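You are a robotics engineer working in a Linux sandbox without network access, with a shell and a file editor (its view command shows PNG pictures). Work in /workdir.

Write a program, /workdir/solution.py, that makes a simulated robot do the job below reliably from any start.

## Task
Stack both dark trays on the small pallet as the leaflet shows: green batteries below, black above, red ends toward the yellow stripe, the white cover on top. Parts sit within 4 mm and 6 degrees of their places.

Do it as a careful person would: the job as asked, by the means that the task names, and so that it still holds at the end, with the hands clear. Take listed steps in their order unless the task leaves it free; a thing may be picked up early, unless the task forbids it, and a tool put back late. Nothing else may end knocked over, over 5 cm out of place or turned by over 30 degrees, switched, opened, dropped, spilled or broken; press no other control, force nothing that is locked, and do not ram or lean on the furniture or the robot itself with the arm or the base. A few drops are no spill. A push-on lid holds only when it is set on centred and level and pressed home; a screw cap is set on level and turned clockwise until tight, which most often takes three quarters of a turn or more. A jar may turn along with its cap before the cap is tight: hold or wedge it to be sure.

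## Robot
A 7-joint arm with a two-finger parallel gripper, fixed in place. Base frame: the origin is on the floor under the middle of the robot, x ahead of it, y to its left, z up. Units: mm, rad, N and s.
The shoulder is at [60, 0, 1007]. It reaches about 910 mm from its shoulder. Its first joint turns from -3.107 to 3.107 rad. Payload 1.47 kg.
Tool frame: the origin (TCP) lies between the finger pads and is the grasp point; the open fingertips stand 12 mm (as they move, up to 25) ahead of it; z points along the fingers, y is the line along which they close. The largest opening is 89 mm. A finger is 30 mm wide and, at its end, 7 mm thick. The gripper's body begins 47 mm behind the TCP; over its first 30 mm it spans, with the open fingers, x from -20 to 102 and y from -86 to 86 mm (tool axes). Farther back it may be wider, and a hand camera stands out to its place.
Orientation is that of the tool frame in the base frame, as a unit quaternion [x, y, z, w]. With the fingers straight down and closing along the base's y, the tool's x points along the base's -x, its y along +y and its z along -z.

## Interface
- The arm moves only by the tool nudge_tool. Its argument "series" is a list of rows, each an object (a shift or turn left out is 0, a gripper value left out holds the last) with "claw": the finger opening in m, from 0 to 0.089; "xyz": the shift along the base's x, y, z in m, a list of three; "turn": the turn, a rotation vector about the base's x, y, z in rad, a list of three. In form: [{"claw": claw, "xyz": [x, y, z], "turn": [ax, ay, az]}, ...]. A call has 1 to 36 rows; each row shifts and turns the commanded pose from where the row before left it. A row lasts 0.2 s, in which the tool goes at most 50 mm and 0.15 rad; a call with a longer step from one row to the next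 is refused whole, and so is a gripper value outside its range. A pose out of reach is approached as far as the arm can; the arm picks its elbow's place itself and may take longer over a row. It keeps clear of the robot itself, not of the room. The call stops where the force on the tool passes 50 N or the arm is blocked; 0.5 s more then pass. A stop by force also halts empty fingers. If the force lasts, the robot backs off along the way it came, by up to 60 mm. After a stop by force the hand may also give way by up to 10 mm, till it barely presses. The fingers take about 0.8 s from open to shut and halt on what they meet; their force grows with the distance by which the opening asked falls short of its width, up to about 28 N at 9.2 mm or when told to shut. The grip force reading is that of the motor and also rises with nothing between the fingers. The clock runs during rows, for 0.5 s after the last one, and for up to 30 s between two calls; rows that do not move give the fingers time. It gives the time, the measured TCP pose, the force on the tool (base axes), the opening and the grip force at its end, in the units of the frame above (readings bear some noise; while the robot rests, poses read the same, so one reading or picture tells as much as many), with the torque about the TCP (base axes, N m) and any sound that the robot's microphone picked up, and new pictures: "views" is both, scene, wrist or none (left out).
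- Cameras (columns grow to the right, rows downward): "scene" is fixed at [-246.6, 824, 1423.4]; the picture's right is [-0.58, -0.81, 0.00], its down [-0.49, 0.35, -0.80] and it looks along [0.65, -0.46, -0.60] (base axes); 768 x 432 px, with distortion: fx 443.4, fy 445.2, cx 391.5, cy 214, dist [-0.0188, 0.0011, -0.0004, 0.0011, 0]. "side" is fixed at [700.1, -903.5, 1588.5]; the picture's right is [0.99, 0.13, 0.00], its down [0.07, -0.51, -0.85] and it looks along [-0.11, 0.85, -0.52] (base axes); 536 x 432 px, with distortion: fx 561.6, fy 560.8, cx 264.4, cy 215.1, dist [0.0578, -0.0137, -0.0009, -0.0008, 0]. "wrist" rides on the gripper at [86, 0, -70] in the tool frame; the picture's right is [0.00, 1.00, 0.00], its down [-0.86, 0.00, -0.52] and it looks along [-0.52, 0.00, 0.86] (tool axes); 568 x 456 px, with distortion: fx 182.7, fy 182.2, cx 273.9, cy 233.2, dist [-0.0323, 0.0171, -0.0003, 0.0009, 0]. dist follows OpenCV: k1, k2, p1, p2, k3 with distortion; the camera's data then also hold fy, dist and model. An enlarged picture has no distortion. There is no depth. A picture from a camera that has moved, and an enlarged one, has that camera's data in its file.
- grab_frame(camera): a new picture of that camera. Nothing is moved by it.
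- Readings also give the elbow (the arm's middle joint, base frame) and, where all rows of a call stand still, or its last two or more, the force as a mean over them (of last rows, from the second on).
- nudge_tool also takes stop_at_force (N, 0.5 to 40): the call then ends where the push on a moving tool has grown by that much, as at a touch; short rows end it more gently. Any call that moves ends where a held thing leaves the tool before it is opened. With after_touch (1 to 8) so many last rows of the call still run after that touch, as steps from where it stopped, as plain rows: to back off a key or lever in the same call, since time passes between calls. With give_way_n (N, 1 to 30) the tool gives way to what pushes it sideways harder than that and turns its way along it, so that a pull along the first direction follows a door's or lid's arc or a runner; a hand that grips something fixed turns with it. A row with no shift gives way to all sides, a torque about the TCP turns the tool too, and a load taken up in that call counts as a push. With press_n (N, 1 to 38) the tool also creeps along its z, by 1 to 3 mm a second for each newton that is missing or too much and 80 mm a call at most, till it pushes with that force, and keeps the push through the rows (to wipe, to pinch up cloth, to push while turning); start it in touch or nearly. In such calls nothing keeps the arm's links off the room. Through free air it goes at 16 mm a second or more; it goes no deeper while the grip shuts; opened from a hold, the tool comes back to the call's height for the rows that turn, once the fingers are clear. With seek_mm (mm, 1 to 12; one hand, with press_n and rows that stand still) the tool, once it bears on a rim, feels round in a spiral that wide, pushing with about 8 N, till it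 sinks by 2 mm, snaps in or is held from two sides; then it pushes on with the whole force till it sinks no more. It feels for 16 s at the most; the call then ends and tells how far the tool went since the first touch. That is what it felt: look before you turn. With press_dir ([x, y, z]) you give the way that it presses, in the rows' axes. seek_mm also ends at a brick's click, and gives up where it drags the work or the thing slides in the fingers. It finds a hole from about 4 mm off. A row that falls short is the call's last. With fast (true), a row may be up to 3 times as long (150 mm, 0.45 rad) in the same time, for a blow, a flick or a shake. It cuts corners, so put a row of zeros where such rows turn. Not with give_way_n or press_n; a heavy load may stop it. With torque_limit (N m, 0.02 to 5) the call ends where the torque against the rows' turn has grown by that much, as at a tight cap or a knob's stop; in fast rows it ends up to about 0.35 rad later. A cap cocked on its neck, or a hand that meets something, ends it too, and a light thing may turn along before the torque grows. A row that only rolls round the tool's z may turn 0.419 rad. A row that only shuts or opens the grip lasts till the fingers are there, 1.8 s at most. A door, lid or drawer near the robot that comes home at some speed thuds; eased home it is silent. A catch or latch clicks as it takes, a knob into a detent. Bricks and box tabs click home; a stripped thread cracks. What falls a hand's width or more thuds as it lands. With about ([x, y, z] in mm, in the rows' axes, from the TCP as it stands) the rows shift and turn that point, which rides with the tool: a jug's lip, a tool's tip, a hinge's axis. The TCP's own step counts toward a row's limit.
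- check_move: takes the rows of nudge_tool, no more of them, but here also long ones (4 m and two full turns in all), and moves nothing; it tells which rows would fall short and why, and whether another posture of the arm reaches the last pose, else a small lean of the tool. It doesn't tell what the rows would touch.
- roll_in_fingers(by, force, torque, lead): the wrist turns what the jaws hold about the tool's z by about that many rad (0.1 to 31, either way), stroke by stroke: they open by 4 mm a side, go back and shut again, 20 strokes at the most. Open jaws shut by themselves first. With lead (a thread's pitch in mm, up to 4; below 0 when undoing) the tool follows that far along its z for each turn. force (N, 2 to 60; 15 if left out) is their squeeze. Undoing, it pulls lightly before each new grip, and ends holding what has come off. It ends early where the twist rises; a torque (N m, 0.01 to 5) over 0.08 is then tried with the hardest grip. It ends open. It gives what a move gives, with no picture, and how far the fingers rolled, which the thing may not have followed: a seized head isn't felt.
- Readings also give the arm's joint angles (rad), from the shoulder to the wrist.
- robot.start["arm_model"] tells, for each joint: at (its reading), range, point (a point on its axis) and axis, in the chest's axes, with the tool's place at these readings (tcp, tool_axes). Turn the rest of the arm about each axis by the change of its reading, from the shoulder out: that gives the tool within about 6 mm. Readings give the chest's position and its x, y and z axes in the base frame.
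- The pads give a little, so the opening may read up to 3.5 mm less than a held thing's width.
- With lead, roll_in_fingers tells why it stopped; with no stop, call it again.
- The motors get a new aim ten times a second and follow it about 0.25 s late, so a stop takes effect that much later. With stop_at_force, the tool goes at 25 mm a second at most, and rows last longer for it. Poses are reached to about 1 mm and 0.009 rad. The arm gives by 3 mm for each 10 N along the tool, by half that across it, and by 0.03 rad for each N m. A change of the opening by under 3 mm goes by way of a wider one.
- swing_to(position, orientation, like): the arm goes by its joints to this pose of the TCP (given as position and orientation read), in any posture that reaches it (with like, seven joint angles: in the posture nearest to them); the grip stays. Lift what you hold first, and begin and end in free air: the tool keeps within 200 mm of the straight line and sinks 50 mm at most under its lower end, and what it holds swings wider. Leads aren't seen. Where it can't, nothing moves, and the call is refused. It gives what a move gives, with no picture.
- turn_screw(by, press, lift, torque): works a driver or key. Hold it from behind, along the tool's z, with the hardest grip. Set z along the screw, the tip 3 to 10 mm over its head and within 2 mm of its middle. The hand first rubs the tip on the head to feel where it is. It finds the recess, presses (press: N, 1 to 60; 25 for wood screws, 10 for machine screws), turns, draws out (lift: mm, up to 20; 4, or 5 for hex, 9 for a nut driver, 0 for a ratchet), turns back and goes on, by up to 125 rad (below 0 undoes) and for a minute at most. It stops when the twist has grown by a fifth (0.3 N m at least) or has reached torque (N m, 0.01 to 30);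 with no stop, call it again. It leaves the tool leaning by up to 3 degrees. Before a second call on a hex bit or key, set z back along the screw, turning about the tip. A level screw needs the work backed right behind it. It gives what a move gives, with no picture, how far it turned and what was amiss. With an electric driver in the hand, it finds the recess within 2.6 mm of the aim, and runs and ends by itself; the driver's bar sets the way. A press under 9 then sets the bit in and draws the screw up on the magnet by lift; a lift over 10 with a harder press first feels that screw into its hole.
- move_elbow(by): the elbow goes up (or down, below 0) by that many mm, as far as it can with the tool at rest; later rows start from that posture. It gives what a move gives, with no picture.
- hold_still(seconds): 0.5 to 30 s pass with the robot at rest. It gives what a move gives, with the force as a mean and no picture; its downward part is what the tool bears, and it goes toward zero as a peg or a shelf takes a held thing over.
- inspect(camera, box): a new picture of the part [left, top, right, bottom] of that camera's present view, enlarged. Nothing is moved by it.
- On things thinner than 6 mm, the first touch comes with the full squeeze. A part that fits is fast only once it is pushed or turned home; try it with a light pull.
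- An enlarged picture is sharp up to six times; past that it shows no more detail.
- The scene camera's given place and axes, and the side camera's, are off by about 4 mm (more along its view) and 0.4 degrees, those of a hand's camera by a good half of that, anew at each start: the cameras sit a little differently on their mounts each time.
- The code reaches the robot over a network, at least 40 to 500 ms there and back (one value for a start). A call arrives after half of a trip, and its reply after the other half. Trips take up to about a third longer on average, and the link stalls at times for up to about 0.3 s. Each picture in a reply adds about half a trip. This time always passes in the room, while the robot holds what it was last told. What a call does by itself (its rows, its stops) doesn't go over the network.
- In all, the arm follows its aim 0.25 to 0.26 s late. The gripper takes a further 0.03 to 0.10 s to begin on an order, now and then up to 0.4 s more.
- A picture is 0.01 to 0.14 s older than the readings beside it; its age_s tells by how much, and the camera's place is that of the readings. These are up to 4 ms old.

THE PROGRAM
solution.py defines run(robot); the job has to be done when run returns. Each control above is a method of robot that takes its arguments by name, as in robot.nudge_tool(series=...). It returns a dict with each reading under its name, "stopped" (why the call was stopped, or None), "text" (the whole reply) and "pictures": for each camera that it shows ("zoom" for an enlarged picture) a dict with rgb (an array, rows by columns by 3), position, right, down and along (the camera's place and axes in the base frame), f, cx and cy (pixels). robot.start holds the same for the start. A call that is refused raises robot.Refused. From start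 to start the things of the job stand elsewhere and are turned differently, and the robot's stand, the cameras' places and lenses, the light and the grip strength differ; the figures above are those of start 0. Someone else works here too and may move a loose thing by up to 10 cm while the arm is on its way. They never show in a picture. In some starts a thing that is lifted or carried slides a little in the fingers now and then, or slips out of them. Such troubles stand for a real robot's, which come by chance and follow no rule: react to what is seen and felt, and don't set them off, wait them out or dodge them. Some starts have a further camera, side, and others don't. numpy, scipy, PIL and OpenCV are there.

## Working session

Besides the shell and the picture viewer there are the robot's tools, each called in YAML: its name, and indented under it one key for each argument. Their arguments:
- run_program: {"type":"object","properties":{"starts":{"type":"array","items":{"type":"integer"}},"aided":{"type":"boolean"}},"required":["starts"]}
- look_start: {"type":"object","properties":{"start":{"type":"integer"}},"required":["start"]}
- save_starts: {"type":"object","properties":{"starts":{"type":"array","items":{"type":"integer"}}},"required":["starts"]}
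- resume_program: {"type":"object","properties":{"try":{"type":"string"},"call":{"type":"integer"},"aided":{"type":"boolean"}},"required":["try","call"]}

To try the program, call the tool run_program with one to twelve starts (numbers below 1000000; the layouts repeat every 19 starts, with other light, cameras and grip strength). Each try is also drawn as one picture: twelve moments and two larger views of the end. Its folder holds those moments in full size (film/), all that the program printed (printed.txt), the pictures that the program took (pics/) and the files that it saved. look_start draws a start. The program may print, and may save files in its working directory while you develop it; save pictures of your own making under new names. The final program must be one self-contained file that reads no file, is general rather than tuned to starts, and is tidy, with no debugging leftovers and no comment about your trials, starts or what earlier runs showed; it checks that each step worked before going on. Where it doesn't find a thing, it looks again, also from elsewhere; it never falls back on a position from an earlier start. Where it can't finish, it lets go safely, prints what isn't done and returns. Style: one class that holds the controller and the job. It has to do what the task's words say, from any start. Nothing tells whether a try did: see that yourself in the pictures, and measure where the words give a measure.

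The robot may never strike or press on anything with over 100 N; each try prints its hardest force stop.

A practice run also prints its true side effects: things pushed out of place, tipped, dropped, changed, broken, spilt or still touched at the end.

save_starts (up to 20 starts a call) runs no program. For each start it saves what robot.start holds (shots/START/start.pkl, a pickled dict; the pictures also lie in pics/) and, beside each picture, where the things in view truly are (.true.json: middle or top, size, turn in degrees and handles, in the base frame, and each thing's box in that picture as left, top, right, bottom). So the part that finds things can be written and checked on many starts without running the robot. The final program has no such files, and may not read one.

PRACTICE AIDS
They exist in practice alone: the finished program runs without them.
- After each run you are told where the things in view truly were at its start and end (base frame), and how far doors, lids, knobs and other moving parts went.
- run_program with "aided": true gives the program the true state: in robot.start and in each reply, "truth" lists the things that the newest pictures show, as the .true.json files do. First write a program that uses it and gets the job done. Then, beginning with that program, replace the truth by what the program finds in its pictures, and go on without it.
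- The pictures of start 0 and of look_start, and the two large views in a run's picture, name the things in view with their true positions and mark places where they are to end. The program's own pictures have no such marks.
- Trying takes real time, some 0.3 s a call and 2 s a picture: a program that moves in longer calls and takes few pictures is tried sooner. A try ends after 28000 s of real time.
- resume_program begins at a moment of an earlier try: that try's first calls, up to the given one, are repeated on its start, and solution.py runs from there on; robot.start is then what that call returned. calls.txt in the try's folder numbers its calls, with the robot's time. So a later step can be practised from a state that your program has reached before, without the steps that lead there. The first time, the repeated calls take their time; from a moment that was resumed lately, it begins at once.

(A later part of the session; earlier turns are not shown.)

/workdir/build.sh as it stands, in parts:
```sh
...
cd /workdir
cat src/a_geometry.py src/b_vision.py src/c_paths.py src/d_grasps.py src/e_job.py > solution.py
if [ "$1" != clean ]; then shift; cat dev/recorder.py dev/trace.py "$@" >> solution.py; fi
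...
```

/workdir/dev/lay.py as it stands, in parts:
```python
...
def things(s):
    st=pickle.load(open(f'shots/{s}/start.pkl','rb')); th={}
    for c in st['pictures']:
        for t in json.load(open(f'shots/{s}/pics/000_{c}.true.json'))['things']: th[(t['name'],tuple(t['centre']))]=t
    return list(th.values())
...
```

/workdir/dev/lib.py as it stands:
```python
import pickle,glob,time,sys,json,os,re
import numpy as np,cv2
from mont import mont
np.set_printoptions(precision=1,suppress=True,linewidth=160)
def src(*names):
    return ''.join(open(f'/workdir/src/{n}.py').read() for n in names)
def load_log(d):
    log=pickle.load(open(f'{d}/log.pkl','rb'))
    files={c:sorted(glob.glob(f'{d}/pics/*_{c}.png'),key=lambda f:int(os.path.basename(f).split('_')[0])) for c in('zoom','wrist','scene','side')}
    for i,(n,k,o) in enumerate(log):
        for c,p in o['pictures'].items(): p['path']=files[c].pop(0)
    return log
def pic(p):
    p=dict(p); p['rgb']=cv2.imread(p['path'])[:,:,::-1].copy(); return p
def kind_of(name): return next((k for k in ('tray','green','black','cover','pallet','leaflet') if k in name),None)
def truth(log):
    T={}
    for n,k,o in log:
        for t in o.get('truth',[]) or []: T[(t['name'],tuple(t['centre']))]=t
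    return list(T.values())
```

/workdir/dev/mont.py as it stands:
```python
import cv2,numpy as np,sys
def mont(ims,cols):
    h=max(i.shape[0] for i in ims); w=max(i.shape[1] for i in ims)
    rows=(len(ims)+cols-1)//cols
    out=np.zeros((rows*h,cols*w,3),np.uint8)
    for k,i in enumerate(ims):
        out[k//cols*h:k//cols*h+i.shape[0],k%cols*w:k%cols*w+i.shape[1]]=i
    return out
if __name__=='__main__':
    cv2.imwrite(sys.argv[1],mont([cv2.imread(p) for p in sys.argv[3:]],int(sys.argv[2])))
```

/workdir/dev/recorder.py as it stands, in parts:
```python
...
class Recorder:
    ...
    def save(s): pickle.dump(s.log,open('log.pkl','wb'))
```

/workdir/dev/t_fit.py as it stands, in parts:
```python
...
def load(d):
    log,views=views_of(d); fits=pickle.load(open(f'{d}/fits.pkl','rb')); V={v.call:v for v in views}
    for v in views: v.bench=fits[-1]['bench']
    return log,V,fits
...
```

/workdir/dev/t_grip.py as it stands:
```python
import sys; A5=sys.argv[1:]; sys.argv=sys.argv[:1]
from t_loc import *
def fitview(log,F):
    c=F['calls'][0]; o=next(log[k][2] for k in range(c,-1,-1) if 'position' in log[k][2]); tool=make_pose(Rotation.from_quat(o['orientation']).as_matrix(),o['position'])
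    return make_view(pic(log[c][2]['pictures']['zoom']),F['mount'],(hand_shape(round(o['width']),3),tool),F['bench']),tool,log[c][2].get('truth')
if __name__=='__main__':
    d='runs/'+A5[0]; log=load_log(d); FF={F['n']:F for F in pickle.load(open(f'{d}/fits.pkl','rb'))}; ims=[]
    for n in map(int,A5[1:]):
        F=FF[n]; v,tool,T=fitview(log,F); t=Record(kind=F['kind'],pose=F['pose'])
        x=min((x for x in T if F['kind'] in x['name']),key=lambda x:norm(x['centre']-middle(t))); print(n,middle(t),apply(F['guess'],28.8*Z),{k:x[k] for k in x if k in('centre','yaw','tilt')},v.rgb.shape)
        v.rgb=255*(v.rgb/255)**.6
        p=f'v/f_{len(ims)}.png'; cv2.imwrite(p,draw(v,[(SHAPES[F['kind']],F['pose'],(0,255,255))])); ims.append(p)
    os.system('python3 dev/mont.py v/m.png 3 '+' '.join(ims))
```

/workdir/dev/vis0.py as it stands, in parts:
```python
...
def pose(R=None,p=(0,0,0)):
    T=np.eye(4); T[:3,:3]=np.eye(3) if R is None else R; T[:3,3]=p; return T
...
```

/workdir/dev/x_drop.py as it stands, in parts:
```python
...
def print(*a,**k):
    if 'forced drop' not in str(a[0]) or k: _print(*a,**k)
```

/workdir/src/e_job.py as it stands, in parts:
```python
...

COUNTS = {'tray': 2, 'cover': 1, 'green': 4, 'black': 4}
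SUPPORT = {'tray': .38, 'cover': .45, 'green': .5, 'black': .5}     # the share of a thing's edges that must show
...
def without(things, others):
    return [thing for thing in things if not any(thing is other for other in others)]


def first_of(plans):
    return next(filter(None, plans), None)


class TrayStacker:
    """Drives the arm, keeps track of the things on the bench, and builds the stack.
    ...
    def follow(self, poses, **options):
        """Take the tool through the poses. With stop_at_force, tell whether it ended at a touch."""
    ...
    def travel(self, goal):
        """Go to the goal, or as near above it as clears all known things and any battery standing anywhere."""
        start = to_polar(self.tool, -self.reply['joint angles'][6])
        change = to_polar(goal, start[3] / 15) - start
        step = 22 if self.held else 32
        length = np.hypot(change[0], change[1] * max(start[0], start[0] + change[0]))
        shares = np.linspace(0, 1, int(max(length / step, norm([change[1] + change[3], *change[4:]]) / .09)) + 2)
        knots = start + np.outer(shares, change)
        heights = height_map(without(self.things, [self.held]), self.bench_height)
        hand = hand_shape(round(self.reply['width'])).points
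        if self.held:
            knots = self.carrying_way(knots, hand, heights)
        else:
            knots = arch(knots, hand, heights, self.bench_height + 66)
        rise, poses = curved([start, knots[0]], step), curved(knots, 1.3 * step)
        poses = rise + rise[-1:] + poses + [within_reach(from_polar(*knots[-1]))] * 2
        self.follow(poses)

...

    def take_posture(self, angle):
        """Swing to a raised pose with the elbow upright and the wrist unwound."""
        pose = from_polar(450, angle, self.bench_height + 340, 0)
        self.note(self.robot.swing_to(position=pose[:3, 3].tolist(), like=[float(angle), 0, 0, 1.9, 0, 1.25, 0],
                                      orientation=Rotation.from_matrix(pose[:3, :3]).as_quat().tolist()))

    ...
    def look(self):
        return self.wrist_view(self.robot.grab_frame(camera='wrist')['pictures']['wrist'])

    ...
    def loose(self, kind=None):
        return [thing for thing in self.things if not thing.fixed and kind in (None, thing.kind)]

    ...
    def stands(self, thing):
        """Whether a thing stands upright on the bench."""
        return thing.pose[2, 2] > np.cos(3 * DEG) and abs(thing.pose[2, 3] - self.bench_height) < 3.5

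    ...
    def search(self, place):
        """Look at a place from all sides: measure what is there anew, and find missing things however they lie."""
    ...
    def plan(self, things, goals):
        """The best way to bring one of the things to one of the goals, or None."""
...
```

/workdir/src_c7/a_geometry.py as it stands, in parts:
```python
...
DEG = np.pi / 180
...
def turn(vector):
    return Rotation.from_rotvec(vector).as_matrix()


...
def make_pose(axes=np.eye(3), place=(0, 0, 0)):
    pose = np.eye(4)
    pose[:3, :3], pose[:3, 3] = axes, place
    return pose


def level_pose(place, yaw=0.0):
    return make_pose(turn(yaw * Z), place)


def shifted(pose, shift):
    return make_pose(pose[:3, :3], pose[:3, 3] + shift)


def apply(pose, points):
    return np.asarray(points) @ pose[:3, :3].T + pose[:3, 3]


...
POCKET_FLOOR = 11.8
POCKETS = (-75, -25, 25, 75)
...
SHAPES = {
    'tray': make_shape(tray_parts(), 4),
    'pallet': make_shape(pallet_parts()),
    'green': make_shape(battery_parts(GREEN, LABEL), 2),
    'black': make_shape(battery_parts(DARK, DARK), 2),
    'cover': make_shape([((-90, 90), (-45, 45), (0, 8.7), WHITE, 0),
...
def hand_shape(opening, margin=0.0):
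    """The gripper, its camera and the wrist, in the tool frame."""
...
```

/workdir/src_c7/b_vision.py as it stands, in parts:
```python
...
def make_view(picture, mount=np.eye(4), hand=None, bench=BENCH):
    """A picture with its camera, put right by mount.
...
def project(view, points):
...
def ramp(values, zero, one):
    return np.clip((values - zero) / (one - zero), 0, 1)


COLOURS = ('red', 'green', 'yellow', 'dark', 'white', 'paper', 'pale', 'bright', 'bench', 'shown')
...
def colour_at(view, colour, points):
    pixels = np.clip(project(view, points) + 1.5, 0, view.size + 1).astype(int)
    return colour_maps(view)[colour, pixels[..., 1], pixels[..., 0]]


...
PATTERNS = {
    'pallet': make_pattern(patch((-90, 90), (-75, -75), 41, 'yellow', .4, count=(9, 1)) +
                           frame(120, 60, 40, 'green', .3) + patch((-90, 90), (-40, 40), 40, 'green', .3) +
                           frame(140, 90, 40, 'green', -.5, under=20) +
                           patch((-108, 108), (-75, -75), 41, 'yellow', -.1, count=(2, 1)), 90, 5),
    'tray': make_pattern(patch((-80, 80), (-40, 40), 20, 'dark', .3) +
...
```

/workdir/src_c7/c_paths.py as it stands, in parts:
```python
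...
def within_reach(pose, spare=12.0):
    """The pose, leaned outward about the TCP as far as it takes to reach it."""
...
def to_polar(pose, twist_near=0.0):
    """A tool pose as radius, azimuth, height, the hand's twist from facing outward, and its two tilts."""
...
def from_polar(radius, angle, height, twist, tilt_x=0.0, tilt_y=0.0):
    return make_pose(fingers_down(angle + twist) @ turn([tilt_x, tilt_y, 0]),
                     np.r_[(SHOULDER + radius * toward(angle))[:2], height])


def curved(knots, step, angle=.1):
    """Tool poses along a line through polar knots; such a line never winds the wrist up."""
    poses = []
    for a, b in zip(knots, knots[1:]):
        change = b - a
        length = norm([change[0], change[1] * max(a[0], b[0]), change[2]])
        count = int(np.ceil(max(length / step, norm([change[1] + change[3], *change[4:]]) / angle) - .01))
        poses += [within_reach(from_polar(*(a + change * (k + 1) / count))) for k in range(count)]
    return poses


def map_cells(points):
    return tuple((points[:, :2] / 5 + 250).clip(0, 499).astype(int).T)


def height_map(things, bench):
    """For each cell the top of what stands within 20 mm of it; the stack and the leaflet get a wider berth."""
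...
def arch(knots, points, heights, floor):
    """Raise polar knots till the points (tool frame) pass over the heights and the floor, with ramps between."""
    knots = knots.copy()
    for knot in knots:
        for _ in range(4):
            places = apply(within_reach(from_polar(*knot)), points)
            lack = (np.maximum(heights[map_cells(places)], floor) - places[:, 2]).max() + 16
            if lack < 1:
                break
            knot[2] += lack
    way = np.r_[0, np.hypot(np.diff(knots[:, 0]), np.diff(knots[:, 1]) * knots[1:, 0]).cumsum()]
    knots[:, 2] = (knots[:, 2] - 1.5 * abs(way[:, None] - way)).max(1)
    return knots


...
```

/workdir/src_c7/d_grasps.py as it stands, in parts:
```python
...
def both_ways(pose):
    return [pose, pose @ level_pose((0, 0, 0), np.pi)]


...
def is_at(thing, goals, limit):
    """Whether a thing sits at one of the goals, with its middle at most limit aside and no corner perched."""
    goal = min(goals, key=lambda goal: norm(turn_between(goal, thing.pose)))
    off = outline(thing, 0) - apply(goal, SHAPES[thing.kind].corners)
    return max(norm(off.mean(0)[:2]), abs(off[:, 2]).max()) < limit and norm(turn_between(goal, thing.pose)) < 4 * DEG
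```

View /workdir/runs/018_start116/film.png

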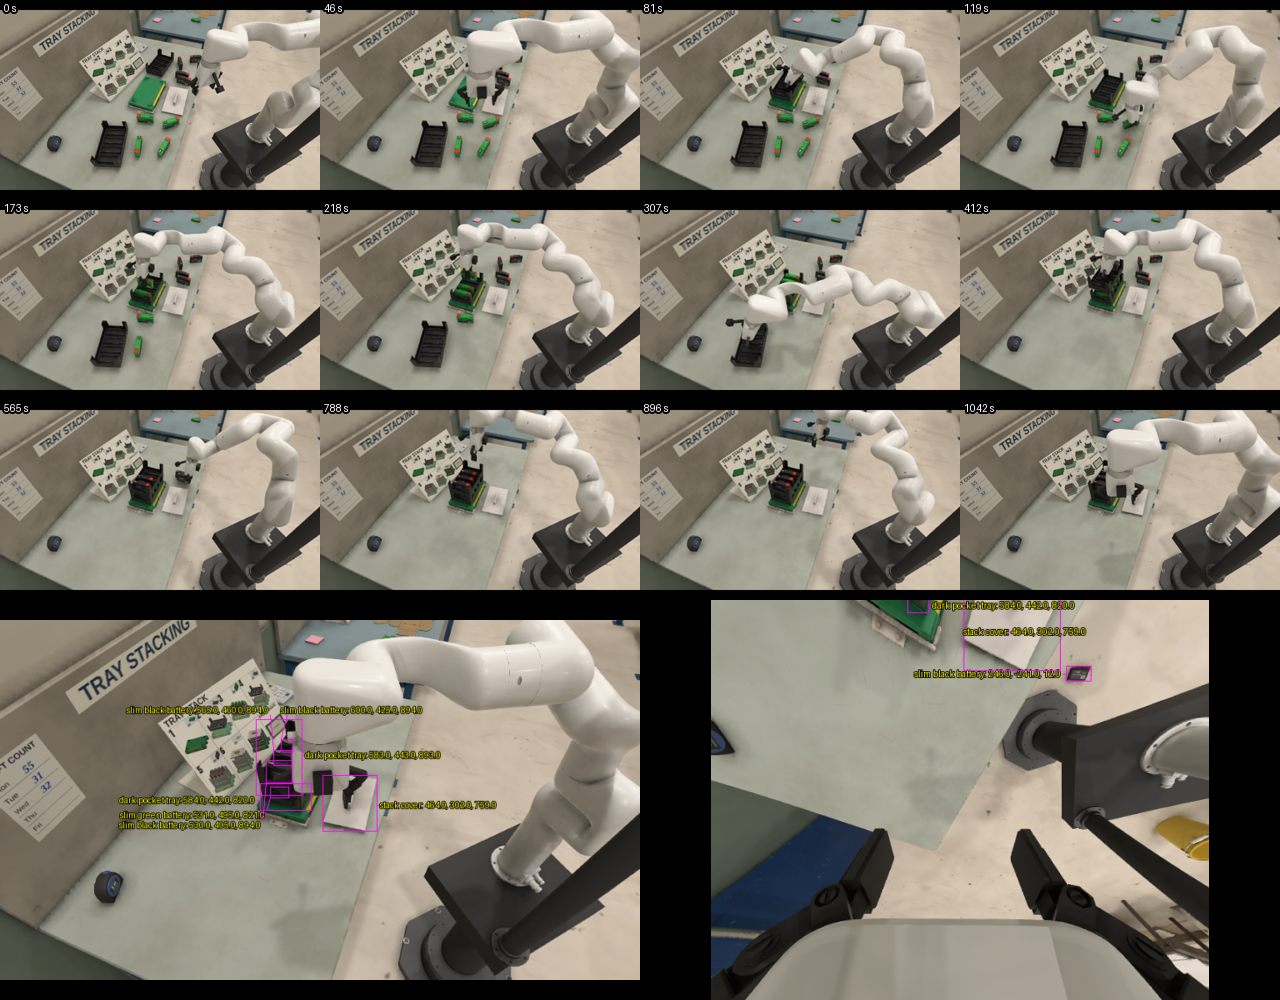

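```bash
cd /workdir && for f in t_drop t_drop2 t_drop3; do echo "== $f"; cat dev/$f.py | cut -c1-260; done
```

```text
== t_drop
import sys; A=sys.argv[1:]; sys.argv=sys.argv[:1]
from t_loc import *
import mujoco
def geoms(kind,idx=None):
    S=SHAPES[kind]
    return ''.join(f'<geom type="box" pos="{" ".join(map(str,(l+h)/2000))}" size="{" ".join(map(str,(h-l)/2000))}"/>' for k,(l,h) in enumerate(zip(S.low,S.high)) if idx is None or k in idx)
def model(n,layer):
    b='<body><freejoint/><inertial pos="0 0 .028" mass=".3" diaginertia=".0001 .00031 .00025"/>'+geoms('green',(0,4,5,6))+'</body>'
    trays=''.join(f'<body pos="0 0 {.04+.073*k}">{geoms("tray")}</body>' for k in range(layer+1))
    return mujoco.MjModel.from_xml_string(f'<mujoco><option timestep=".001" cone="elliptic"/><default><geom friction=".5" solref=".004 1"/></default><worldbody><geom type="plane" size="2 2 1"/><geom type="box" pos="0 0 .02" size=".13 .08 .02"/>{trays}{b*(n+1)}
def drop(seed):
    g=np.random.default_rng(seed); n,layer=g.integers(4),g.integers(2); m=model(n,layer); d=mujoco.MjData(m); z=40+73*layer
    def put(k,P): d.qpos[7*k:7*k+7]=np.r_[P[:3,3]/1000,np.roll(Rotation.from_matrix(P[:3,:3]).as_quat(),1)]
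    for k in range(n): put(k,level_pose((POCKETS[k],0,z+11.1),np.pi/2))
    back=g.uniform(0,1)**1.3*200; way=toward(g.choice([0,np.pi])+g.uniform(-1,1)*.2-0) ; way=unit(way-g.uniform(0,1.2)*Y)
    place=np.r_[POCKETS[n],0,0]+back*way; low=z+(80+25 if back>30 else 95 if n else 70)
    put(n,make_pose(turn(g.normal(0,.06,3))@turn((np.pi/2+g.normal(0,.004)*back)*Z),place+low*Z)); d.qvel[6*n:6*n+6]=np.r_[-way*g.uniform(.03,.13),g.normal(0,.6,3)]
    mujoco.mj_step(m,d,1500)
    return layer,[make_pose(Rotation.from_quat(np.roll(d.qpos[7*k+3:7*k+7],-1)).as_matrix(),d.qpos[7*k:7*k+3]*1000+.7*Z) for k in range(n+1)]
if __name__=='__main__':
    from multiprocessing import Pool
    with Pool(2) as p: R=p.map(drop,range(int(A[0])))
    pickle.dump(R,open('dev/drops.pkl','wb'))
    up=np.array([P[-1][2,2] for _,P in R]); z=np.array([apply(P[-1],29*Z)[2] for _,P in R]); print((up>.99).mean(),(z>55).mean())
== t_drop2
import sys; A2=sys.argv[1:]; sys.argv=sys.argv[:1]
from t_loc import *
from multiprocessing import Pool
R=pickle.load(open('dev/drops.pkl','rb'))
J,views,L=case('runs/015_start21',0); P0=J.pallet.pose; base=[t for t in J.things if t.kind in('pallet','leaflet')]
PAL=[P0,level_pose([442,371,740.4],-45*DEG),level_pose([575,-150,740.4],-90*DEG),level_pose([548,336,740.4],-45*DEG)]
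def setup(k):
    layer,poses=R[k]; P=PAL[k%4]; J.things=[Record(kind=t.kind,pose=P@inv(P0)@t.pose,fixed=True) for t in base]; J.pallet=J.things[0]
    J.things+=[Record(kind='tray',pose=P@level_pose((0,0,40+73*l)),fixed=True) for l in range(layer+1)]
    B=[Record(kind='green',pose=P@p,fixed=False) for p in poses]; J.things+=B
    slots=[[P@level_pose((x,0,40+73*layer+POCKET_FLOOR),np.pi/2)] for x in POCKETS]
    return B,slots,P
def free(b):
    for o in sorted(J.grasp_options(b),key=lambda o:o.cost):
        if J.hand_room(b,b.pose,o.grasp)>1: return o.grasp
def test(k):
    B,slots,P=setup(k); seated=[b for b in B if any(is_at(b,g,3) for g in slots)]; bad=[b for b in without(B,seated) if not J.stands(b)]; removed=0; cost=0
    while bad:
        g=next(((b,g) for b in bad for g in [free(b)] if g),None)
        if g: bad=without(bad,[g[0]]); J.forget(g[0]); cost=max(cost,g[1].cost); continue
        n=next((b for b in sorted(seated,key=lambda s:apart(s,bad[0])) if free(b)),None)
        if not n: p=inv(P)@bad[0].pose; return 'STUCK',k,R[k][0],len(B)-1,apply(p,29*Z).round(),(p[:3,0]*100).round(),(p[:3,2]*100).round()
        seated=without(seated,[n]); J.forget(n); removed+=1
    return f'removed {removed}'+(' pinch' if cost>=9 else ''),k
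if __name__=='__main__':
    from collections import Counter
    K=[int(a) for a in A2] or range(len(R))
    with Pool(2) as p: O=p.map(test,K,1)
    for o in O:
        if o[0]=='STUCK': print(*o)
    print(Counter(o[0] for o in O))
== t_drop3
import sys; A3=sys.argv[1:]; sys.argv=sys.argv[:1]
from t_drop2 import *
from t_drop import geoms,mujoco
MU=float(os.environ.get('MU',.5))
def stroke(layer,B,P,plan):
    b='<body><freejoint/><inertial pos="0 0 .028" mass=".3" diaginertia=".0001 .00031 .00025"/>'+geoms('green',(0,4,5,6))+'</body>'
    trays=''.join(f'<body pos="0 0 {.04+.073*k}">{geoms("tray")}</body>' for k in range(layer+1)); f=''
    if plan:
        T=inv(P)@shifted(plan.tool,4*Z); q=np.roll(Rotation.from_matrix(T[:3,:3]).as_quat(),1); tip=fingertip(0)
        f=f'<body pos="{" ".join(map(str,T[:3,3]/1000))}" gravcomp="1">'+''.join(f'<joint type="slide" axis="{a}" damping="400" armature="2"/>' for a in('1 0 0','0 1 0','0 0 1'))+f'<body quat="{" ".join(map(str,q))}" gravcomp="1"><geom type="box" pos="0 0 {(ti
    m=mujoco.MjModel.from_xml_string(f'<mujoco><option timestep=".001" cone="elliptic" integrator="implicitfast"/><default><geom friction="{MU}" solref=".004 1"/></default><worldbody><geom type="plane" size="2 2 1"/><geom type="box" pos="0 0 .02" size=".13 .08
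    for k,t in enumerate(B): p=inv(P)@t.pose; d.qpos[7*k:7*k+7]=np.r_[(p[:3,3]-.6*Z)/1000,np.roll(Rotation.from_matrix(p[:3,:3]).as_quat(),1)]
    F=0
    if plan:
        s=(plan.shift@P[:3,:3])[:2]/1000
        for i in range(4200):
            f=8000*(s*np.clip((i-1200)/1500,0,1)-d.qpos[-3:-1]); d.qfrc_applied[-3:]=np.r_[f,-10 if i<3200 else 12]; F=max(F,norm(f-400*d.qvel[-3:-1])); mujoco.mj_step(m,d)
        d.qfrc_applied[:]=0
    mujoco.mj_step(m,d,700)
    for k,t in enumerate(B): t.pose=P@make_pose(Rotation.from_quat(np.roll(d.qpos[7*k+3:7*k+7],-1)).as_matrix(),d.qpos[7*k:7*k+3]*1000+.7*Z)
    return F
def test(k):
    B,slots,P=setup(k); story=''; last=False; J.bench_height=P[2,3]
    def show(b): p=inv(P)@b.pose; return f'{apply(p,29*Z).round()}{(p[:3,2]*100).round()}'.replace('.','')
    for _ in range(8):
        B=J.loose(); seated=[b for b in B if any(is_at(b,g,3) for g in slots)]; bad=[b for b in without(B,seated) if middle(b)[2]>P[2,3]+30]
        if not bad: return 'ok',k,story
        g=next((b for b in bad if free(b)),None); plan=None
        if g: J.forget(g); story+=' grasp'
        else:
            story+=' '+show(bad[0]); plan=next(filter(None,map(J.plan_tipping,bad)),None)
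            if last or not plan:
                n=next((b for b in sorted(seated,key=lambda s:apart(s,bad[0])) if apart(b,bad[0])<110 and free(b)),None)
                if n: J.forget(n); story+=' neighbour'; plan=None
                elif not plan: return 'STUCK',k,story
        last=bool(plan)
        if J.loose(): F=stroke(R[k][0],J.loose(),P,plan); story+=f' stroke({F:.0f})' if plan else ''
    return 'LOOP',k,story
if __name__=='__main__':
    with Pool(2) as p: O=p.map(test,[int(a) for a in A3],1)
    for o in O: print(*o)
```

```bash
cd /workdir && export OMP_NUM_THREADS=1 && cat > dev/t_slips.py <<'E'
import sys; sys.argv=sys.argv[:1]
from t_loc import *
import re
for d in sorted(glob.glob('runs/*')):
    if not os.path.exists(f'{d}/trace.txt') or not os.path.exists(f'{d}/cal.pkl'): continue
    L=open(f'{d}/trace.txt').read().split('\n'); pal=pickle.load(open(f'{d}/cal.pkl','rb'))[0]
    for i,l in enumerate(L):
        if 'slipped' in l:
            if any('DROP' in x.upper() or 'forced' in x for x in L[max(0,i-4):i]): continue
            f=next((x for x in L[i:i+6] if 'forget' in x),None); g=next((x for x in L[i:] if 'locate' in x and 'None' not in x),'')
            if not f: continue
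            p=np.array(re.search(r'forget \w+ \[(.*)\]',f).group(1).split(),float); m=re.search(r"\('\w+', '\[([^\]]*)\] yaw \S+ up \[([^\]]*)\]",g)
            q=np.array(m.group(1).split(),float) if m else p*np.nan
            print(d[5:],f.split()[3],apply(inv(pal),p).round(),'->',apply(inv(pal),q).round(),'moved',round(norm((p-q)[:2]),0),m and m.group(2))
E
python3 dev/t_slips.py; python3 - <<'E'
import pickle,numpy as np
log=pickle.load(open('/workdir/runs/018_start116/log.pkl','rb'))
for r in log[421][1]['series'][22:31]: print(np.round(np.linalg.norm(r['xyz'])*1000),np.round(np.linalg.norm(r['turn']),3))
E
```

```text
011_start0 black [237.  23.  80.] -> [302. -34.  -0.] moved 87.0 -2.4 -6.7 99.7
011_start4 green [-167. -243.   74.] -> [-163. -238.    1.] moved 6.0  -1.3   0.  100. 
011_start4 black [413. -71.  83.] -> [ 487. -122.   12.] moved 90.0 99.1 12.8 -4.5
011_start9 green [-263. -183.   73.] -> [-305. -188.    1.] moved 43.0   0.6  -0.3 100. 
011_start9 green [-209.   20.   74.] -> [-257.    1.   -0.] moved 52.0   0.   -0.7 100. 
013_start20 green [-506.  -93.  124.] -> [-532.  -97.   13.] moved 26.0 72.8 68.5 -2.9
013_start22 black [245. 108.  94.] -> [219. 136.  12.] moved 38.0 -100.     1.1   -1.8
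013_start22 black [ 71.   5. 268.] -> [260.  17.  12.] moved 189.0 40.1 91.6  0.1
013_start22 black [-183.  -27.  159.] -> [-216.  -50.   -1.] moved 39.0  -0.7   0.  100. 
013_start27 green [-291.   12.  124.] -> [-344.   60.   -0.] moved 71.0  -0.2  -0.1 100. 
013_start27 green [-213.   -7.   75.] -> [-263.  -24.    0.] moved 53.0   0.1   0.  100. 
013_start30 green [-212. -149.   74.] -> [-282. -166.    0.] moved 72.0   0.2   0.1 100. 
014_start104 tray [311.  85.  76.] -> [346.  40.  -0.] moved 57.0   0.   -0.3 100. 
014_start107 green [-113.  128.  141.] -> [-159.  146.   -0.] moved 49.0   0.1  -0.2 100. 
015_start20 black [-433. -104.  123.] -> [-303. -151.   -1.] moved 138.0  -0.1  -1.2 100. 
015_start22 green [-306. -171.   74.] -> [-310. -226.   13.] moved 55.0  86.  -50.9  -1.6
015_start22 green [-346. -126.  110.] -> [-341. -205.   57.] moved 78.0    0.4    0.7 -100. 
015_start22 green [-322. -114.  105.] -> [-300. -125.   47.] moved 25.0 -45.2  89.2  -0.1
015_start22 green [-366.  -22.   79.] -> [-279.  -88.   14.] moved 110.0 -98.7 -15.7  -3.9
015_start22 green [-218. -149.   87.] -> [-259.  -61.   12.] moved 97.0 -98.3 -18.3  -1.8
015_start22 green [-179.  -33.   88.] -> [-243.  -67.   14.] moved 72.0 -62.6 -77.8  -6.1
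015_start22 green [-246.  -66.   38.] -> [-243.  -38.   13.] moved 28.0 -65.2 -75.8  -2.7
015_start22 black [ 178. -173.   75.] -> [ 215. -205.   12.] moved 48.0  99.4 -11.1  -1.3
015_start22 black [ 280. -118.  118.] -> [ 200. -163.   -1.] moved 92.0   0.3   0.3 100. 
015_start25 green [326. -92.  37.] -> [331. -66.  13.] moved 27.0 -99.7   6.5  -3. 
015_start27 green [-209. -151.   73.] -> [-241. -142.   -0.] moved 33.0   0.2   0.3 100. 
015_start27 black [159.  10. 205.] -> [222.  -3.  -0.] moved 64.0  -0.6   0.  100. 
015_start30 black [171.  27. 171.] -> [211.  24.  -1.] moved 40.0  -0.6  -0.1 100. 
015_start36 green [-301.  -50.  121.] -> [-188.  -17.   16.] moved 117.0 98.9 13.7 -4.9
017_start20 black [ 141. -176.  114.] -> [ 207. -198.   -0.] moved 71.0  -0.2  -1.  100. 
017_start25 green [-272. -196.  102.] -> [-219. -201.   14.] moved 53.0 -12.7  99.1  -4.5
017_start25 green [183.   3.  87.] -> [230. -30.  -0.] moved 57.0  -0.2   0.1 100. 
017_start25 tray [ -1.   0. 121.] -> [ -2.   1. 113.] moved 1.0  -0.    0.1 100. 
017_start27 black [ 301. -163.   73.] -> [ 300. -211.   -0.] moved 47.0   0.1  -0.4 100. 
017_start27 black [152.  11. 219.] -> [283. -19.  12.] moved 135.0 -73.5  67.8  -0.4
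017_start27 black [263.   3. 115.] -> [287. -21.  13.] moved 34.0 -73.2  68.1  -2.3
017_start27 black [194.  20. 225.] -> [254.  -5.  12.] moved 65.0 -65.7  75.4  -0.4
017_start27 black [231.   7. 164.] -> [268.   6.  13.] moved 38.0 -83.6  54.8  -2.3
018_start116 tray [-276.   25.   89.] -> [-350.   17.   -0.] moved 74.0   0.   -0.1 100. 
018_start116 black [  90. -158.  189.] -> [160. 187. 102.] moved 352.0 -39.4  91.7   5.9
018_start118 black [ 389. -167.   77.] -> [ 490. -198.   13.] moved 106.0 100.    0.4  -1.5
018_start119 green [-166.  -23.   89.] -> [-246.  -55.   13.] moved 85.0  65.2 -75.7  -2.2
018_start119 black [160.  30. 183.] -> [201.  33.  -1.] moved 42.0  -0.7  -0.7 100. 
20.0 0.09
20.0 0.09
20.0 0.09
21.0 0.09
21.0 0.09
21.0 1.017
21.0 0.206
21.0 0.632
30.0 1.06
```

```bash
cd /workdir && export OMP_NUM_THREADS=1 && cat > dev/t_edge.py <<'E'
import sys; sys.argv=sys.argv[:1]
from t_grip import *
ims=[]
for d in sorted(glob.glob('runs/018*')):
    log=load_log(d); FF=pickle.load(open(f'{d}/fits.pkl','rb')); pal,mount=pickle.load(open(f'{d}/cal.pkl','rb')); bench=FF[-1]['bench']
    cs=[c for c,l in enumerate(log) if l[0]=='grab_frame' and c>FF[0]['calls'][0]][1:5]
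    gx,gy=np.meshgrid(np.arange(-700,700,2.5),np.arange(400,-400,-2.5)); G=apply(pal,np.dstack([gx,gy,0*gx])); best=np.full(gx.shape,1e9); im=np.zeros(gx.shape+(3,),np.uint8)
    for c in cs:
        o=next(log[k][2] for k in range(c,-1,-1) if 'position' in log[k][2]); tool=make_pose(Rotation.from_quat(o['orientation']).as_matrix(),o['position'])
        v=make_view(pic(log[c][2]['pictures']['wrist']),mount,(hand_shape(round(o['width']),3),tool),bench)
        ok=colour_at(v,COLOURS.index('shown'),G)>0; dist=np.where(ok,norm(G-v.pose[:3,3],axis=-1),1e9); p=project(v,G).astype(np.float32)
        w=cv2.remap(v.rgb,p,None,cv2.INTER_LINEAR)[...,::-1]; m=dist<best; im[m]=w[m]; best=np.minimum(best,dist)
    for y in (0,-200,-300): cv2.line(im,(0,int((400-y)/2.5)),(560,int((400-y)/2.5)),(0,0,255),1)
    ims.append(im)
cv2.imwrite('v/m.png',mont(ims,3))
E
python3 dev/t_edge.py
```

```text
(no output)
```

View /workdir/v/m.png

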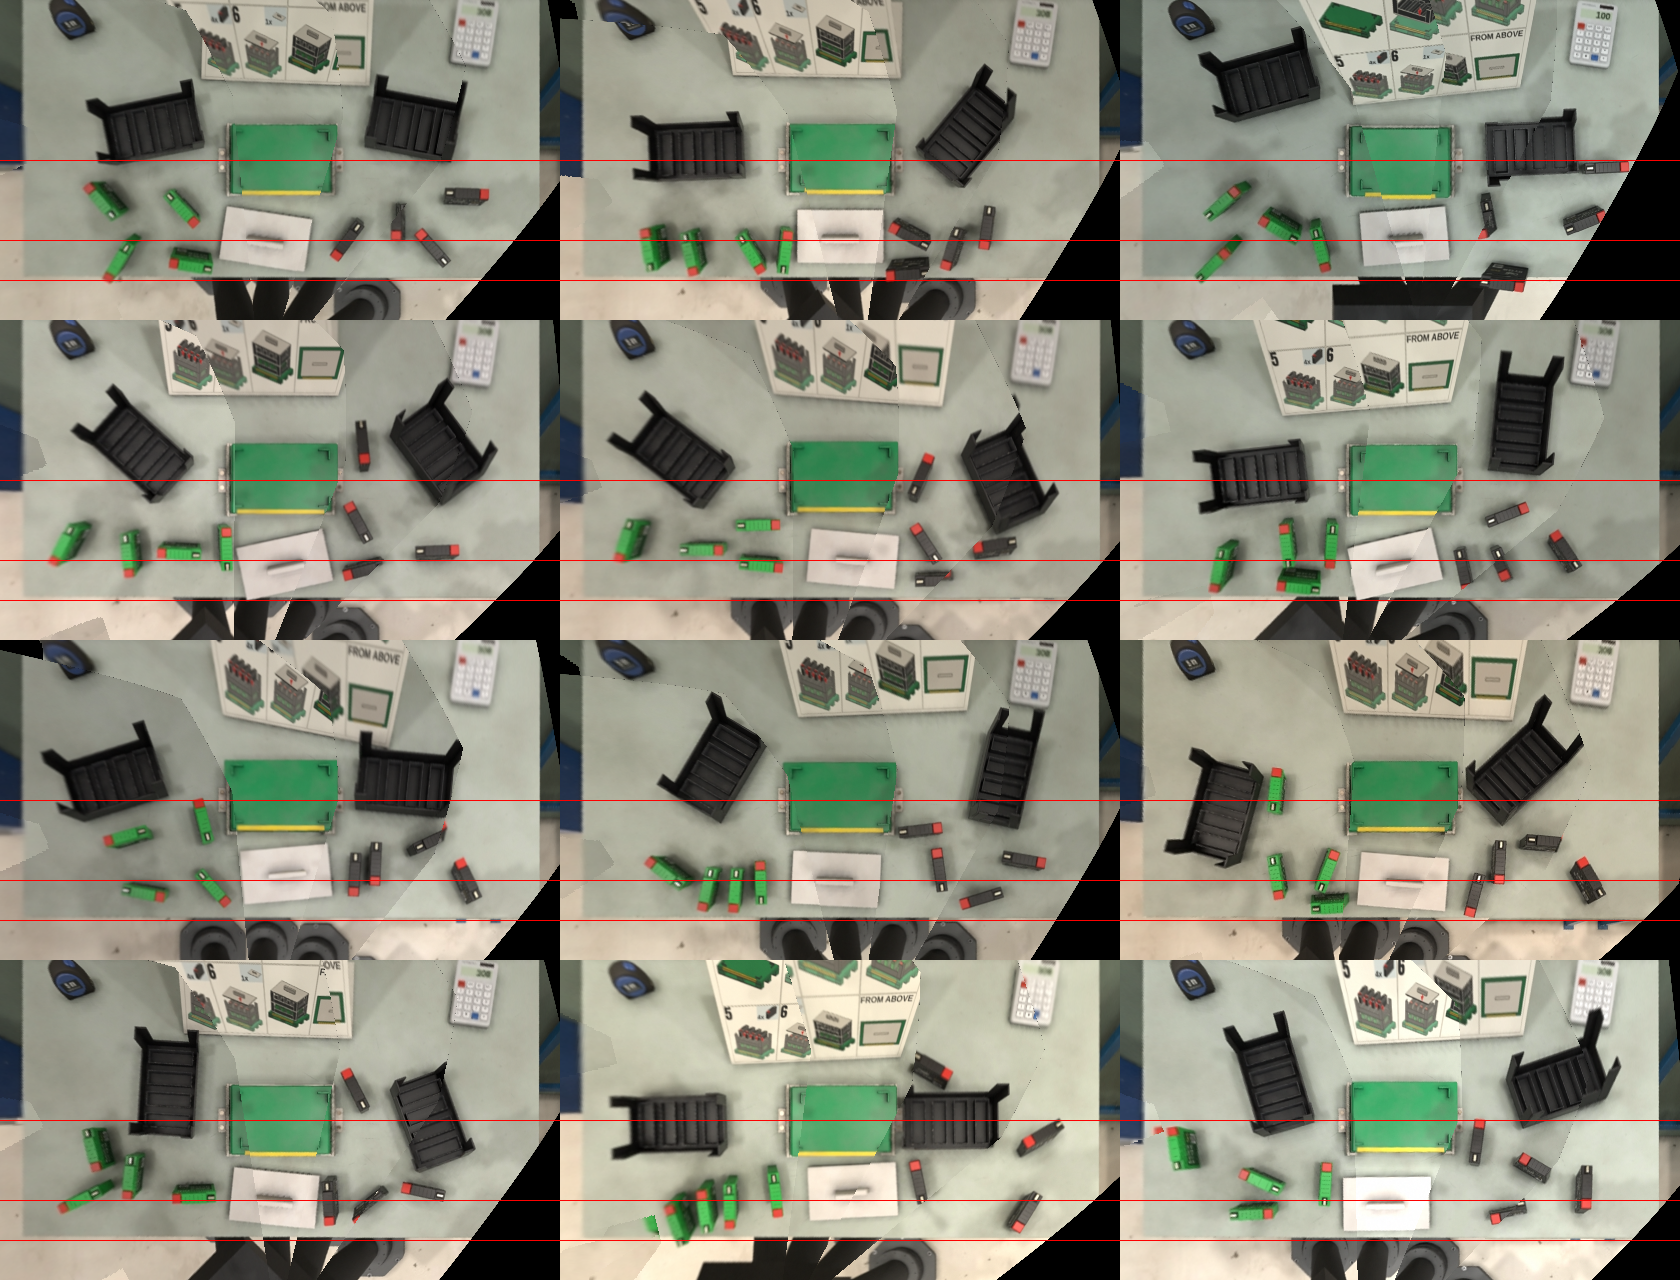

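```bash
cd /workdir && export OMP_NUM_THREADS=1 && grep -h "measure#" runs/018_start11[0-3]/trace.txt | grep Fz | awk '{print $4, $(NF-2)}' | awk '{s[$1]+=$2;n[$1]++} END{for(k in s) print k, s[k]/n[k]}'; grep -h survey runs/018_start110/trace.txt | head -1 | cut -c1-300; grep -h leaflet runs/018_start110/trace.txt | head -1
cat > dev/t_carry0.py <<'E'
import sys; sys.argv=sys.argv[:1]
from t_loc import *
import re
from multiprocessing import Pool
def go(d):
    T=open(f'{d}/trace.txt').read().split('\n'); pal=pickle.load(open(f'{d}/cal.pkl','rb'))[0]
    J=TrayStacker(Record(start=pickle.load(open('shots/0/start.pkl','rb')))); J.pallet=Record(kind='pallet',pose=pal,fixed=True); J.bench_height=pal[2,3]
    m=re.search(r"\[([^\[\]']*)\] yaw (\S+)",next(l for l in T if 'leaflet' in l))
    J.things=[J.pallet,Record(kind='leaflet',pose=level_pose(np.array(m.group(1).split(),float),float(m.group(2))*DEG)@PATTERNS['leaflet'].rest,fixed=True)]
    for k,p,y in re.findall(r"(\w+) \[([^\]]*)\] (\S+) q",[l for l in T if 'survey' in l][0]): J.things.append(Record(kind=k,pose=level_pose(np.array(p.split(),float),float(y)*DEG),fixed=False))
    out=[]; seat=shifted(pal,40*Z); steps=[]
    for c in ('green','black'):
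        steps+=[('tray',[both_ways(seat)]),(c,[[seat@level_pose((x,0,POCKET_FLOOR),np.pi/2)] for x in POCKETS])]; seat=shifted(seat,73*Z)
    for kind,slots in steps+[('cover',[both_ways(seat)])]:
        done=[]
        for n in range(len(slots)):
            st=[t for t in J.loose(kind) if J.stands(t)]; free=[g for g in slots if not any(is_at(t,g,3) for t in done)]
            p=first_of(J.plan(st,g) for g in free)
            if not p: continue
            out.append(dict(run=d,things=[(t.kind,t.pose,t.fixed) for t in J.things if t is not p.thing],kind=kind,pose=p.thing.pose,tool=p.tool,grasp=p.grasp,goal=p.goal))
            p.thing.pose=p.goal; done.append(p.thing)
        for t in done: t.fixed=True
    return out
if __name__=='__main__':
    with Pool(2) as p: O=sum(p.map(go,sorted(glob.glob('runs/014*')+glob.glob('runs/018*')),1),[])
    pickle.dump([dict(o,grasp=vars(o['grasp'])) for o in O],open('dev/carries.pkl','wb')); print(len(O))
E
time python3 dev/t_carry0.py
```

```text
cover -1.575
black -3.4375
green -3.40625
tray -2.6625
[23 55s] survey cover [431.8 -14.7 740. ] 81 q1.84 | black [ 523.1 -502.7  740.2] 88 q1.82 | black [ 437.9 -221.5  740.1] -37 q1.82 | black [ 405.6 -428.5  740.2] -138 q1.81 | green [512.7 190.9 740.2] 43 q1.80 | green [389.9 171.1 739.9] -100 q1.76 | black [ 470.  -350.   740.2] -1 q1.70 | green [3
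[15 36s] leaflet ['[817.6 -63.5 740.1] yaw -92.0 up [45.4 -1.6 89.1]']
241
real	2m19.294s
user	4m24.581s
sys	0m0.321s
```

```bash
cd /workdir && export OMP_NUM_THREADS=1 && cat > dev/t_carry.py <<'E'
import sys; AC=sys.argv[1:]; sys.argv=sys.argv[:1]
from t_loc import *
import mujoco
from multiprocessing import Pool
C=pickle.load(open('dev/carries.pkl','rb'))
J=TrayStacker(Record(start=pickle.load(open('shots/0/start.pkl','rb'))))
MASS={'green':.34,'black':.34,'tray':.26,'cover':.155}
def geoms(kind):
    S=SHAPES[kind]; idx={'green':(0,4,5,6),'black':(0,4,5,6),'pallet':(0,)}.get(kind,range(len(S.low)))
    vol=sum(np.prod(S.high[k]-S.low[k]) for k in idx)*1e-9
    return ''.join(f'<geom type="box" density="{MASS.get(kind,1)/vol}" pos="{" ".join(map(str,(S.low[k]+S.high[k])/2000))}" size="{" ".join(map(str,(S.high[k]-S.low[k])/2000))}"/>' for k in idx)
def pq(P): return np.r_[P[:3,3]/1000,np.roll(Rotation.from_matrix(P[:3,:3]).as_quat(),1)]
def body(kind,P,free): q=pq(P); return f'<body pos="{" ".join(map(str,q[:3]))}" quat="{" ".join(map(str,q[3:]))}">{"<freejoint/>"*free}{geoms(kind)}</body>'
def setup(c):
    J.things=[Record(kind=k,pose=p,fixed=f) for k,p,f in c['things']]; J.pallet=J.things[0]; J.bench_height=J.pallet.pose[2,3]
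    g=Record(**c['grasp']); J.held=Record(kind=c['kind'],pose=c['pose'],fixed=False,grasp=g,grip=inv(g.pose)); J.tool=shifted(c['tool'],20*Z)
    J.reply={'width':g.width,'joint angles':[0]*6+[-to_polar(J.tool)[3]]}
def path(c):
    setup(c); rec=[]; J.follow=lambda poses,**k: rec.extend(poses); J.travel(c['goal']@inv(J.held.grip)); return [J.tool]+rec
def drop(c,P,v,g):
    F=inv(J.pallet.pose); x=''
    for t in J.things:
        p=F@t.pose
        if t.kind in('pallet','leaflet') or p[2,3]>30: x+=body(t.kind,p,0)
        elif norm((p-P)[:2,3])<230: p[2,3]=.1; x+=body(t.kind,p,1)
    m=mujoco.MjModel.from_xml_string(f'<mujoco><option timestep=".002" cone="elliptic" impratio="3"/><default><geom friction="{g.uniform(.4,.9)}" solref="{g.uniform(.005,.01)} 1"/></default><worldbody><geom type="box" size=".645 .4 .1" pos="0 .107 -.1"/><geom type="box" size=".125 .075 .015" pos="0 0 .015"/>{x}{body(c["kind"],P,1)}</worldbody></mujoco>')
    d=mujoco.MjData(m); d.qvel[-6:]=np.r_[v,g.normal(0,1,3)]; mujoco.mj_step(m,d,650)
    Q=d.qpos.reshape(-1,7); up=1-2*(Q[:,4]**2+Q[:,5]**2)
    return (Q[:,2]<-.03).any(),up[-1],Q[-1,:3]*1000
def go(k):
    c=C[k]; T=path(c); g=np.random.default_rng(k); F=inv(J.pallet.pose); out=[]; L=[F@t@J.held.grip for t in T]
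    for i in range(len(T)-1):
        for _ in range(int(os.environ.get('N',1))):
            s=g.uniform(); core=make_pose(place=SHAPES[c['kind']].corners.mean(0)); P=shifted(L[i],s*(L[i+1]-L[i])[:3,3])@core@make_pose(turn(g.normal(0,.06,3)))@inv(core)
            off,up,q=drop(c,P,(L[i+1]-L[i])[:3,3]/200,g); out.append((k,*P[:3,3],off,up,*q))
    return np.array(out)
def report(O):
    n=int(os.environ.get('N',1)); kinds=np.array([C[int(k)]['kind'] for k in O[:,0]])
    for kind in COUNTS:
        o=O[kinds==kind]
        if not len(o): continue
        m=len(set(o[:,0]))*n/.2; flip=(o[:,5]<.5)&(o[:,4]==0)
        print(f'{kind}: carry {len(o)/m:.2f}s off {o[:,4].sum()/m:.3f}s toppled {flip.sum()/m:.3f}s on stack {(o[:,8]>35).sum()/m:.3f}s')
if __name__=='__main__':
    if len(AC)>2: exec(open(AC[2]).read())
    with Pool(2) as p: O=np.vstack(p.map(go,[k for k,c in enumerate(C) if c['kind'] in AC[1]],1))
    np.save(f'v/carry_{AC[0]}.npy',O); report(O)
E
time N=2 python3 dev/t_carry.py base tray,green,black,cover
```

```text
tray: carry 5.13s off 0.000s toppled 0.200s on stack 2.593s
cover: carry 5.28s off 0.000s toppled 0.591s on stack 1.936s
green: carry 6.37s off 0.002s toppled 1.959s on stack 1.743s
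black: carry 6.50s off 0.011s toppled 1.809s on stack 1.869s
real	3m38.795s
user	7m10.547s
sys	0m1.017s
```

```bash
cd /workdir && export OMP_NUM_THREADS=1 && sed -i 's/solref="{g.uniform(.005,.01)} 1"/solref="{g.uniform(.005,.01)} {g.uniform(.4,1)}"/; s/g.normal(0,1,3)\]; mujoco/g.normal(0,2,3)]; mujoco/; s/turn(g.normal(0,.06,3))/turn(g.normal(0,.12,3))/' dev/t_carry.py && time N=2 python3 dev/t_carry.py base green,black && python3 - <<'E'
import numpy as np
O=np.load('/workdir/v/carry_base.npy'); off=O[:,4]
print('rows: y, columns: height; P(off) % (n)')
H=[0,60,100,140,180,300]
for y0,y1 in zip([-300,-220,-180,-140,-100,-60,-20],[-220,-180,-140,-100,-60,-20,200]):
    print(y0,y1,*[f'{100*off[m].mean() if m.any() else 0:5.1f} ({m.sum():4d})' for h0,h1 in zip(H,H[1:]) for m in [(O[:,2]>y0)&(O[:,2]<=y1)&(O[:,3]>h0)&(O[:,3]<=h1)]])
d=np.linalg.norm(O[:,6:8]-O[:,1:3],axis=1); print(np.percentile(d,[25,50,75,90,97]))
E
```

```text
green: carry 6.37s off 0.008s toppled 2.999s on stack 1.659s
black: carry 6.50s off 0.034s toppled 3.044s on stack 1.817s
rows: y, columns: height; P(off) % (n)
-300 -220   3.6 ( 112)   3.9 ( 255)   0.0 (   0)   0.0 (   0)   0.0 (   0)
-220 -180   0.0 ( 237)   0.1 ( 780)   0.0 (  50)   0.0 (   0)   0.0 (   0)
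-180 -140   0.0 ( 196)   0.1 (1056)   0.0 ( 195)   0.0 (  91)   0.0 (  14)
-140 -100   0.0 (  87)   0.0 ( 603)   0.0 ( 161)   0.4 ( 230)   2.4 ( 125)
-100 -60   0.0 (  88)   0.0 ( 576)   1.9 ( 103)   2.9 ( 309)   6.6 (  76)
-60 -20   0.0 (  11)   0.0 ( 563)   0.0 ( 264)   0.3 ( 299)   0.0 ( 136)
-20 200   0.0 (  45)   0.0 ( 948)   0.0 (1023)   0.0 (1066)   0.0 (1563)
[  7.29356479  12.83249177  22.31257796  72.90739329 139.61023488]
real	2m47.978s
user	5m28.962s
sys	0m0.861s
```

```bash
cd /workdir && export OMP_NUM_THREADS=1 && python3 - <<'E'
s=open('src/c_paths.py').read()
s=s.replace('''def curved(knots, step, angle=.1):''','''def distances(knots):
    """How far it is over the ground from the first polar knot to each."""
    return np.r_[0, np.hypot(np.diff(knots[:, 0]), np.diff(knots[:, 1]) * knots[1:, 0]).cumsum()]


def polar_line(start, end, step, bow=(0, 0)):
    """Polar knots from start to end, about a step apart; bow moves the line's middle outward and to the left."""
    shares, change = np.linspace(0, 1, 200), end - start
    line = start + np.outer(shares, change)
    line[:, :2] += np.outer(4 * shares * (1 - shares), np.divide(bow, (1, line[:, 0].mean())))
    rows = np.maximum(np.diff(distances(line)) / step, norm([change[1] + change[3], *change[4:]]) / .09 / 199)
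    rows = np.r_[0, (rows + 1e-6).cumsum()]
    return line[np.searchsorted(rows, np.linspace(0, rows[-1], int(rows[-1]) + 2))]


def curved(knots, step, angle=.1):''')
s=s.replace('''    way = np.r_[0, np.hypot(np.diff(knots[:, 0]), np.diff(knots[:, 1]) * knots[1:, 0]).cumsum()]
''','''    way = distances(knots)
''')
open('src/c_paths.py','w').write(s)
s=open('src/e_job.py').read()
old=s[s.index("        change = to_polar(goal, start[3] / 15) - start"):s.index("    def take_posture")]
new='''        end, step = to_polar(goal, start[3] / 15), 22 if self.held else 32
        heights = height_map(without(self.things, [self.held]), self.bench_height)
        hand = hand_shape(round(self.reply['width'])).points
        if self.held:
            lines = [polar_line(start, end, step, bow) for bow in product((0, 40, -40, 80), (0, 60, -60, 120, -120))]
            knots = min((self.carrying_way(line, hand, heights) for line in lines), key=lambda way: way.risk).knots
        else:
            knots = arch(polar_line(start, end, step), hand, heights, self.bench_height + 66)
        rise, poses = curved([start, knots[0]], step), curved(knots, 1.3 * step)
        poses = rise + rise[-1:] + poses + [within_reach(from_polar(*knots[-1]))] * 2
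        self.follow(poses)

    def carrying_way(self, knots, hand, heights):
        """A line of knots raised as far as the load needs, and the risk in carrying it there.

        The risk grows with height, with things beneath, and most of all toward the bench's front edge.
        """
        load = apply(self.held.grip, SHAPES[self.held.kind].points)
        knots[1:-1, 2] = min(knots[[0, -1], 2])
        knots = arch(knots, np.vstack([hand, load]), heights, self.bench_height + 58)
        loads = np.array([apply(within_reach(from_polar(*knot)), load) for knot in knots])
        height = loads[..., 2].min(1) + [heights[map_cells(one)].max() for one in loads] - 2 * self.bench_height
        forward = -apply(inv(self.pallet.pose), loads.mean(1))[:, 1]
        risks = height * (1 + RISK[0] * ramp(forward, RISK[1], RISK[2])) + RISK[3] * np.maximum(forward - 200, 0) + RISK[4] * np.maximum(knots[:, 0] - 700, 0)
        return Record(knots=knots, risk=risks.sum())

'''
s=s.replace(old,new).replace("COUNTS = {","RISK = [3, 20, 100, 10, 3]\nCOUNTS = {",1)
open('src/e_job.py','w').write(s)
E
cat > dev/t_carry2.py <<'E'
from t_carry import *
if len(AC)>1: RISK[:]=eval(AC[1])
ims=[]; t0=time.time(); n=0
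for run in sorted({c['run'] for c in C})[int(AC[0])::2][:9]:
    im=np.full((280,520,3),255,np.uint8); px=lambda p:(int(260+p[0]/2.5),int(140-p[1]/2.5)); first=True
    for c in C:
        if c['run']!=run: continue
        T=path(c); n+=1; F=inv(J.pallet.pose)
        if first:
            for t in J.things+[J.held]: cv2.polylines(im,[cv2.convexHull(np.array([px(p) for p in apply(F@t.pose,SHAPES[t.kind].corners)]))],True,(170,170,170),1)
        first=False
        for t in T:
            p=apply(F@t@J.held.grip,[0,0,0]); cv2.circle(im,px(p),1+(p[2]>100)+(p[2]>170),{'tray':(255,0,0),'green':(0,160,0),'black':(0,0,0),'cover':(0,0,255)}[c['kind']],-1)
    cv2.line(im,px((-650,-293)),px((650,-293)),(0,0,255),1); ims.append(im)
print((time.time()-t0)/n,'s a way'); cv2.imwrite('v/m.png',mont(ims,3))
E
python3 dev/t_carry2.py 0
```

```text
0.502091691951559 s a way
```

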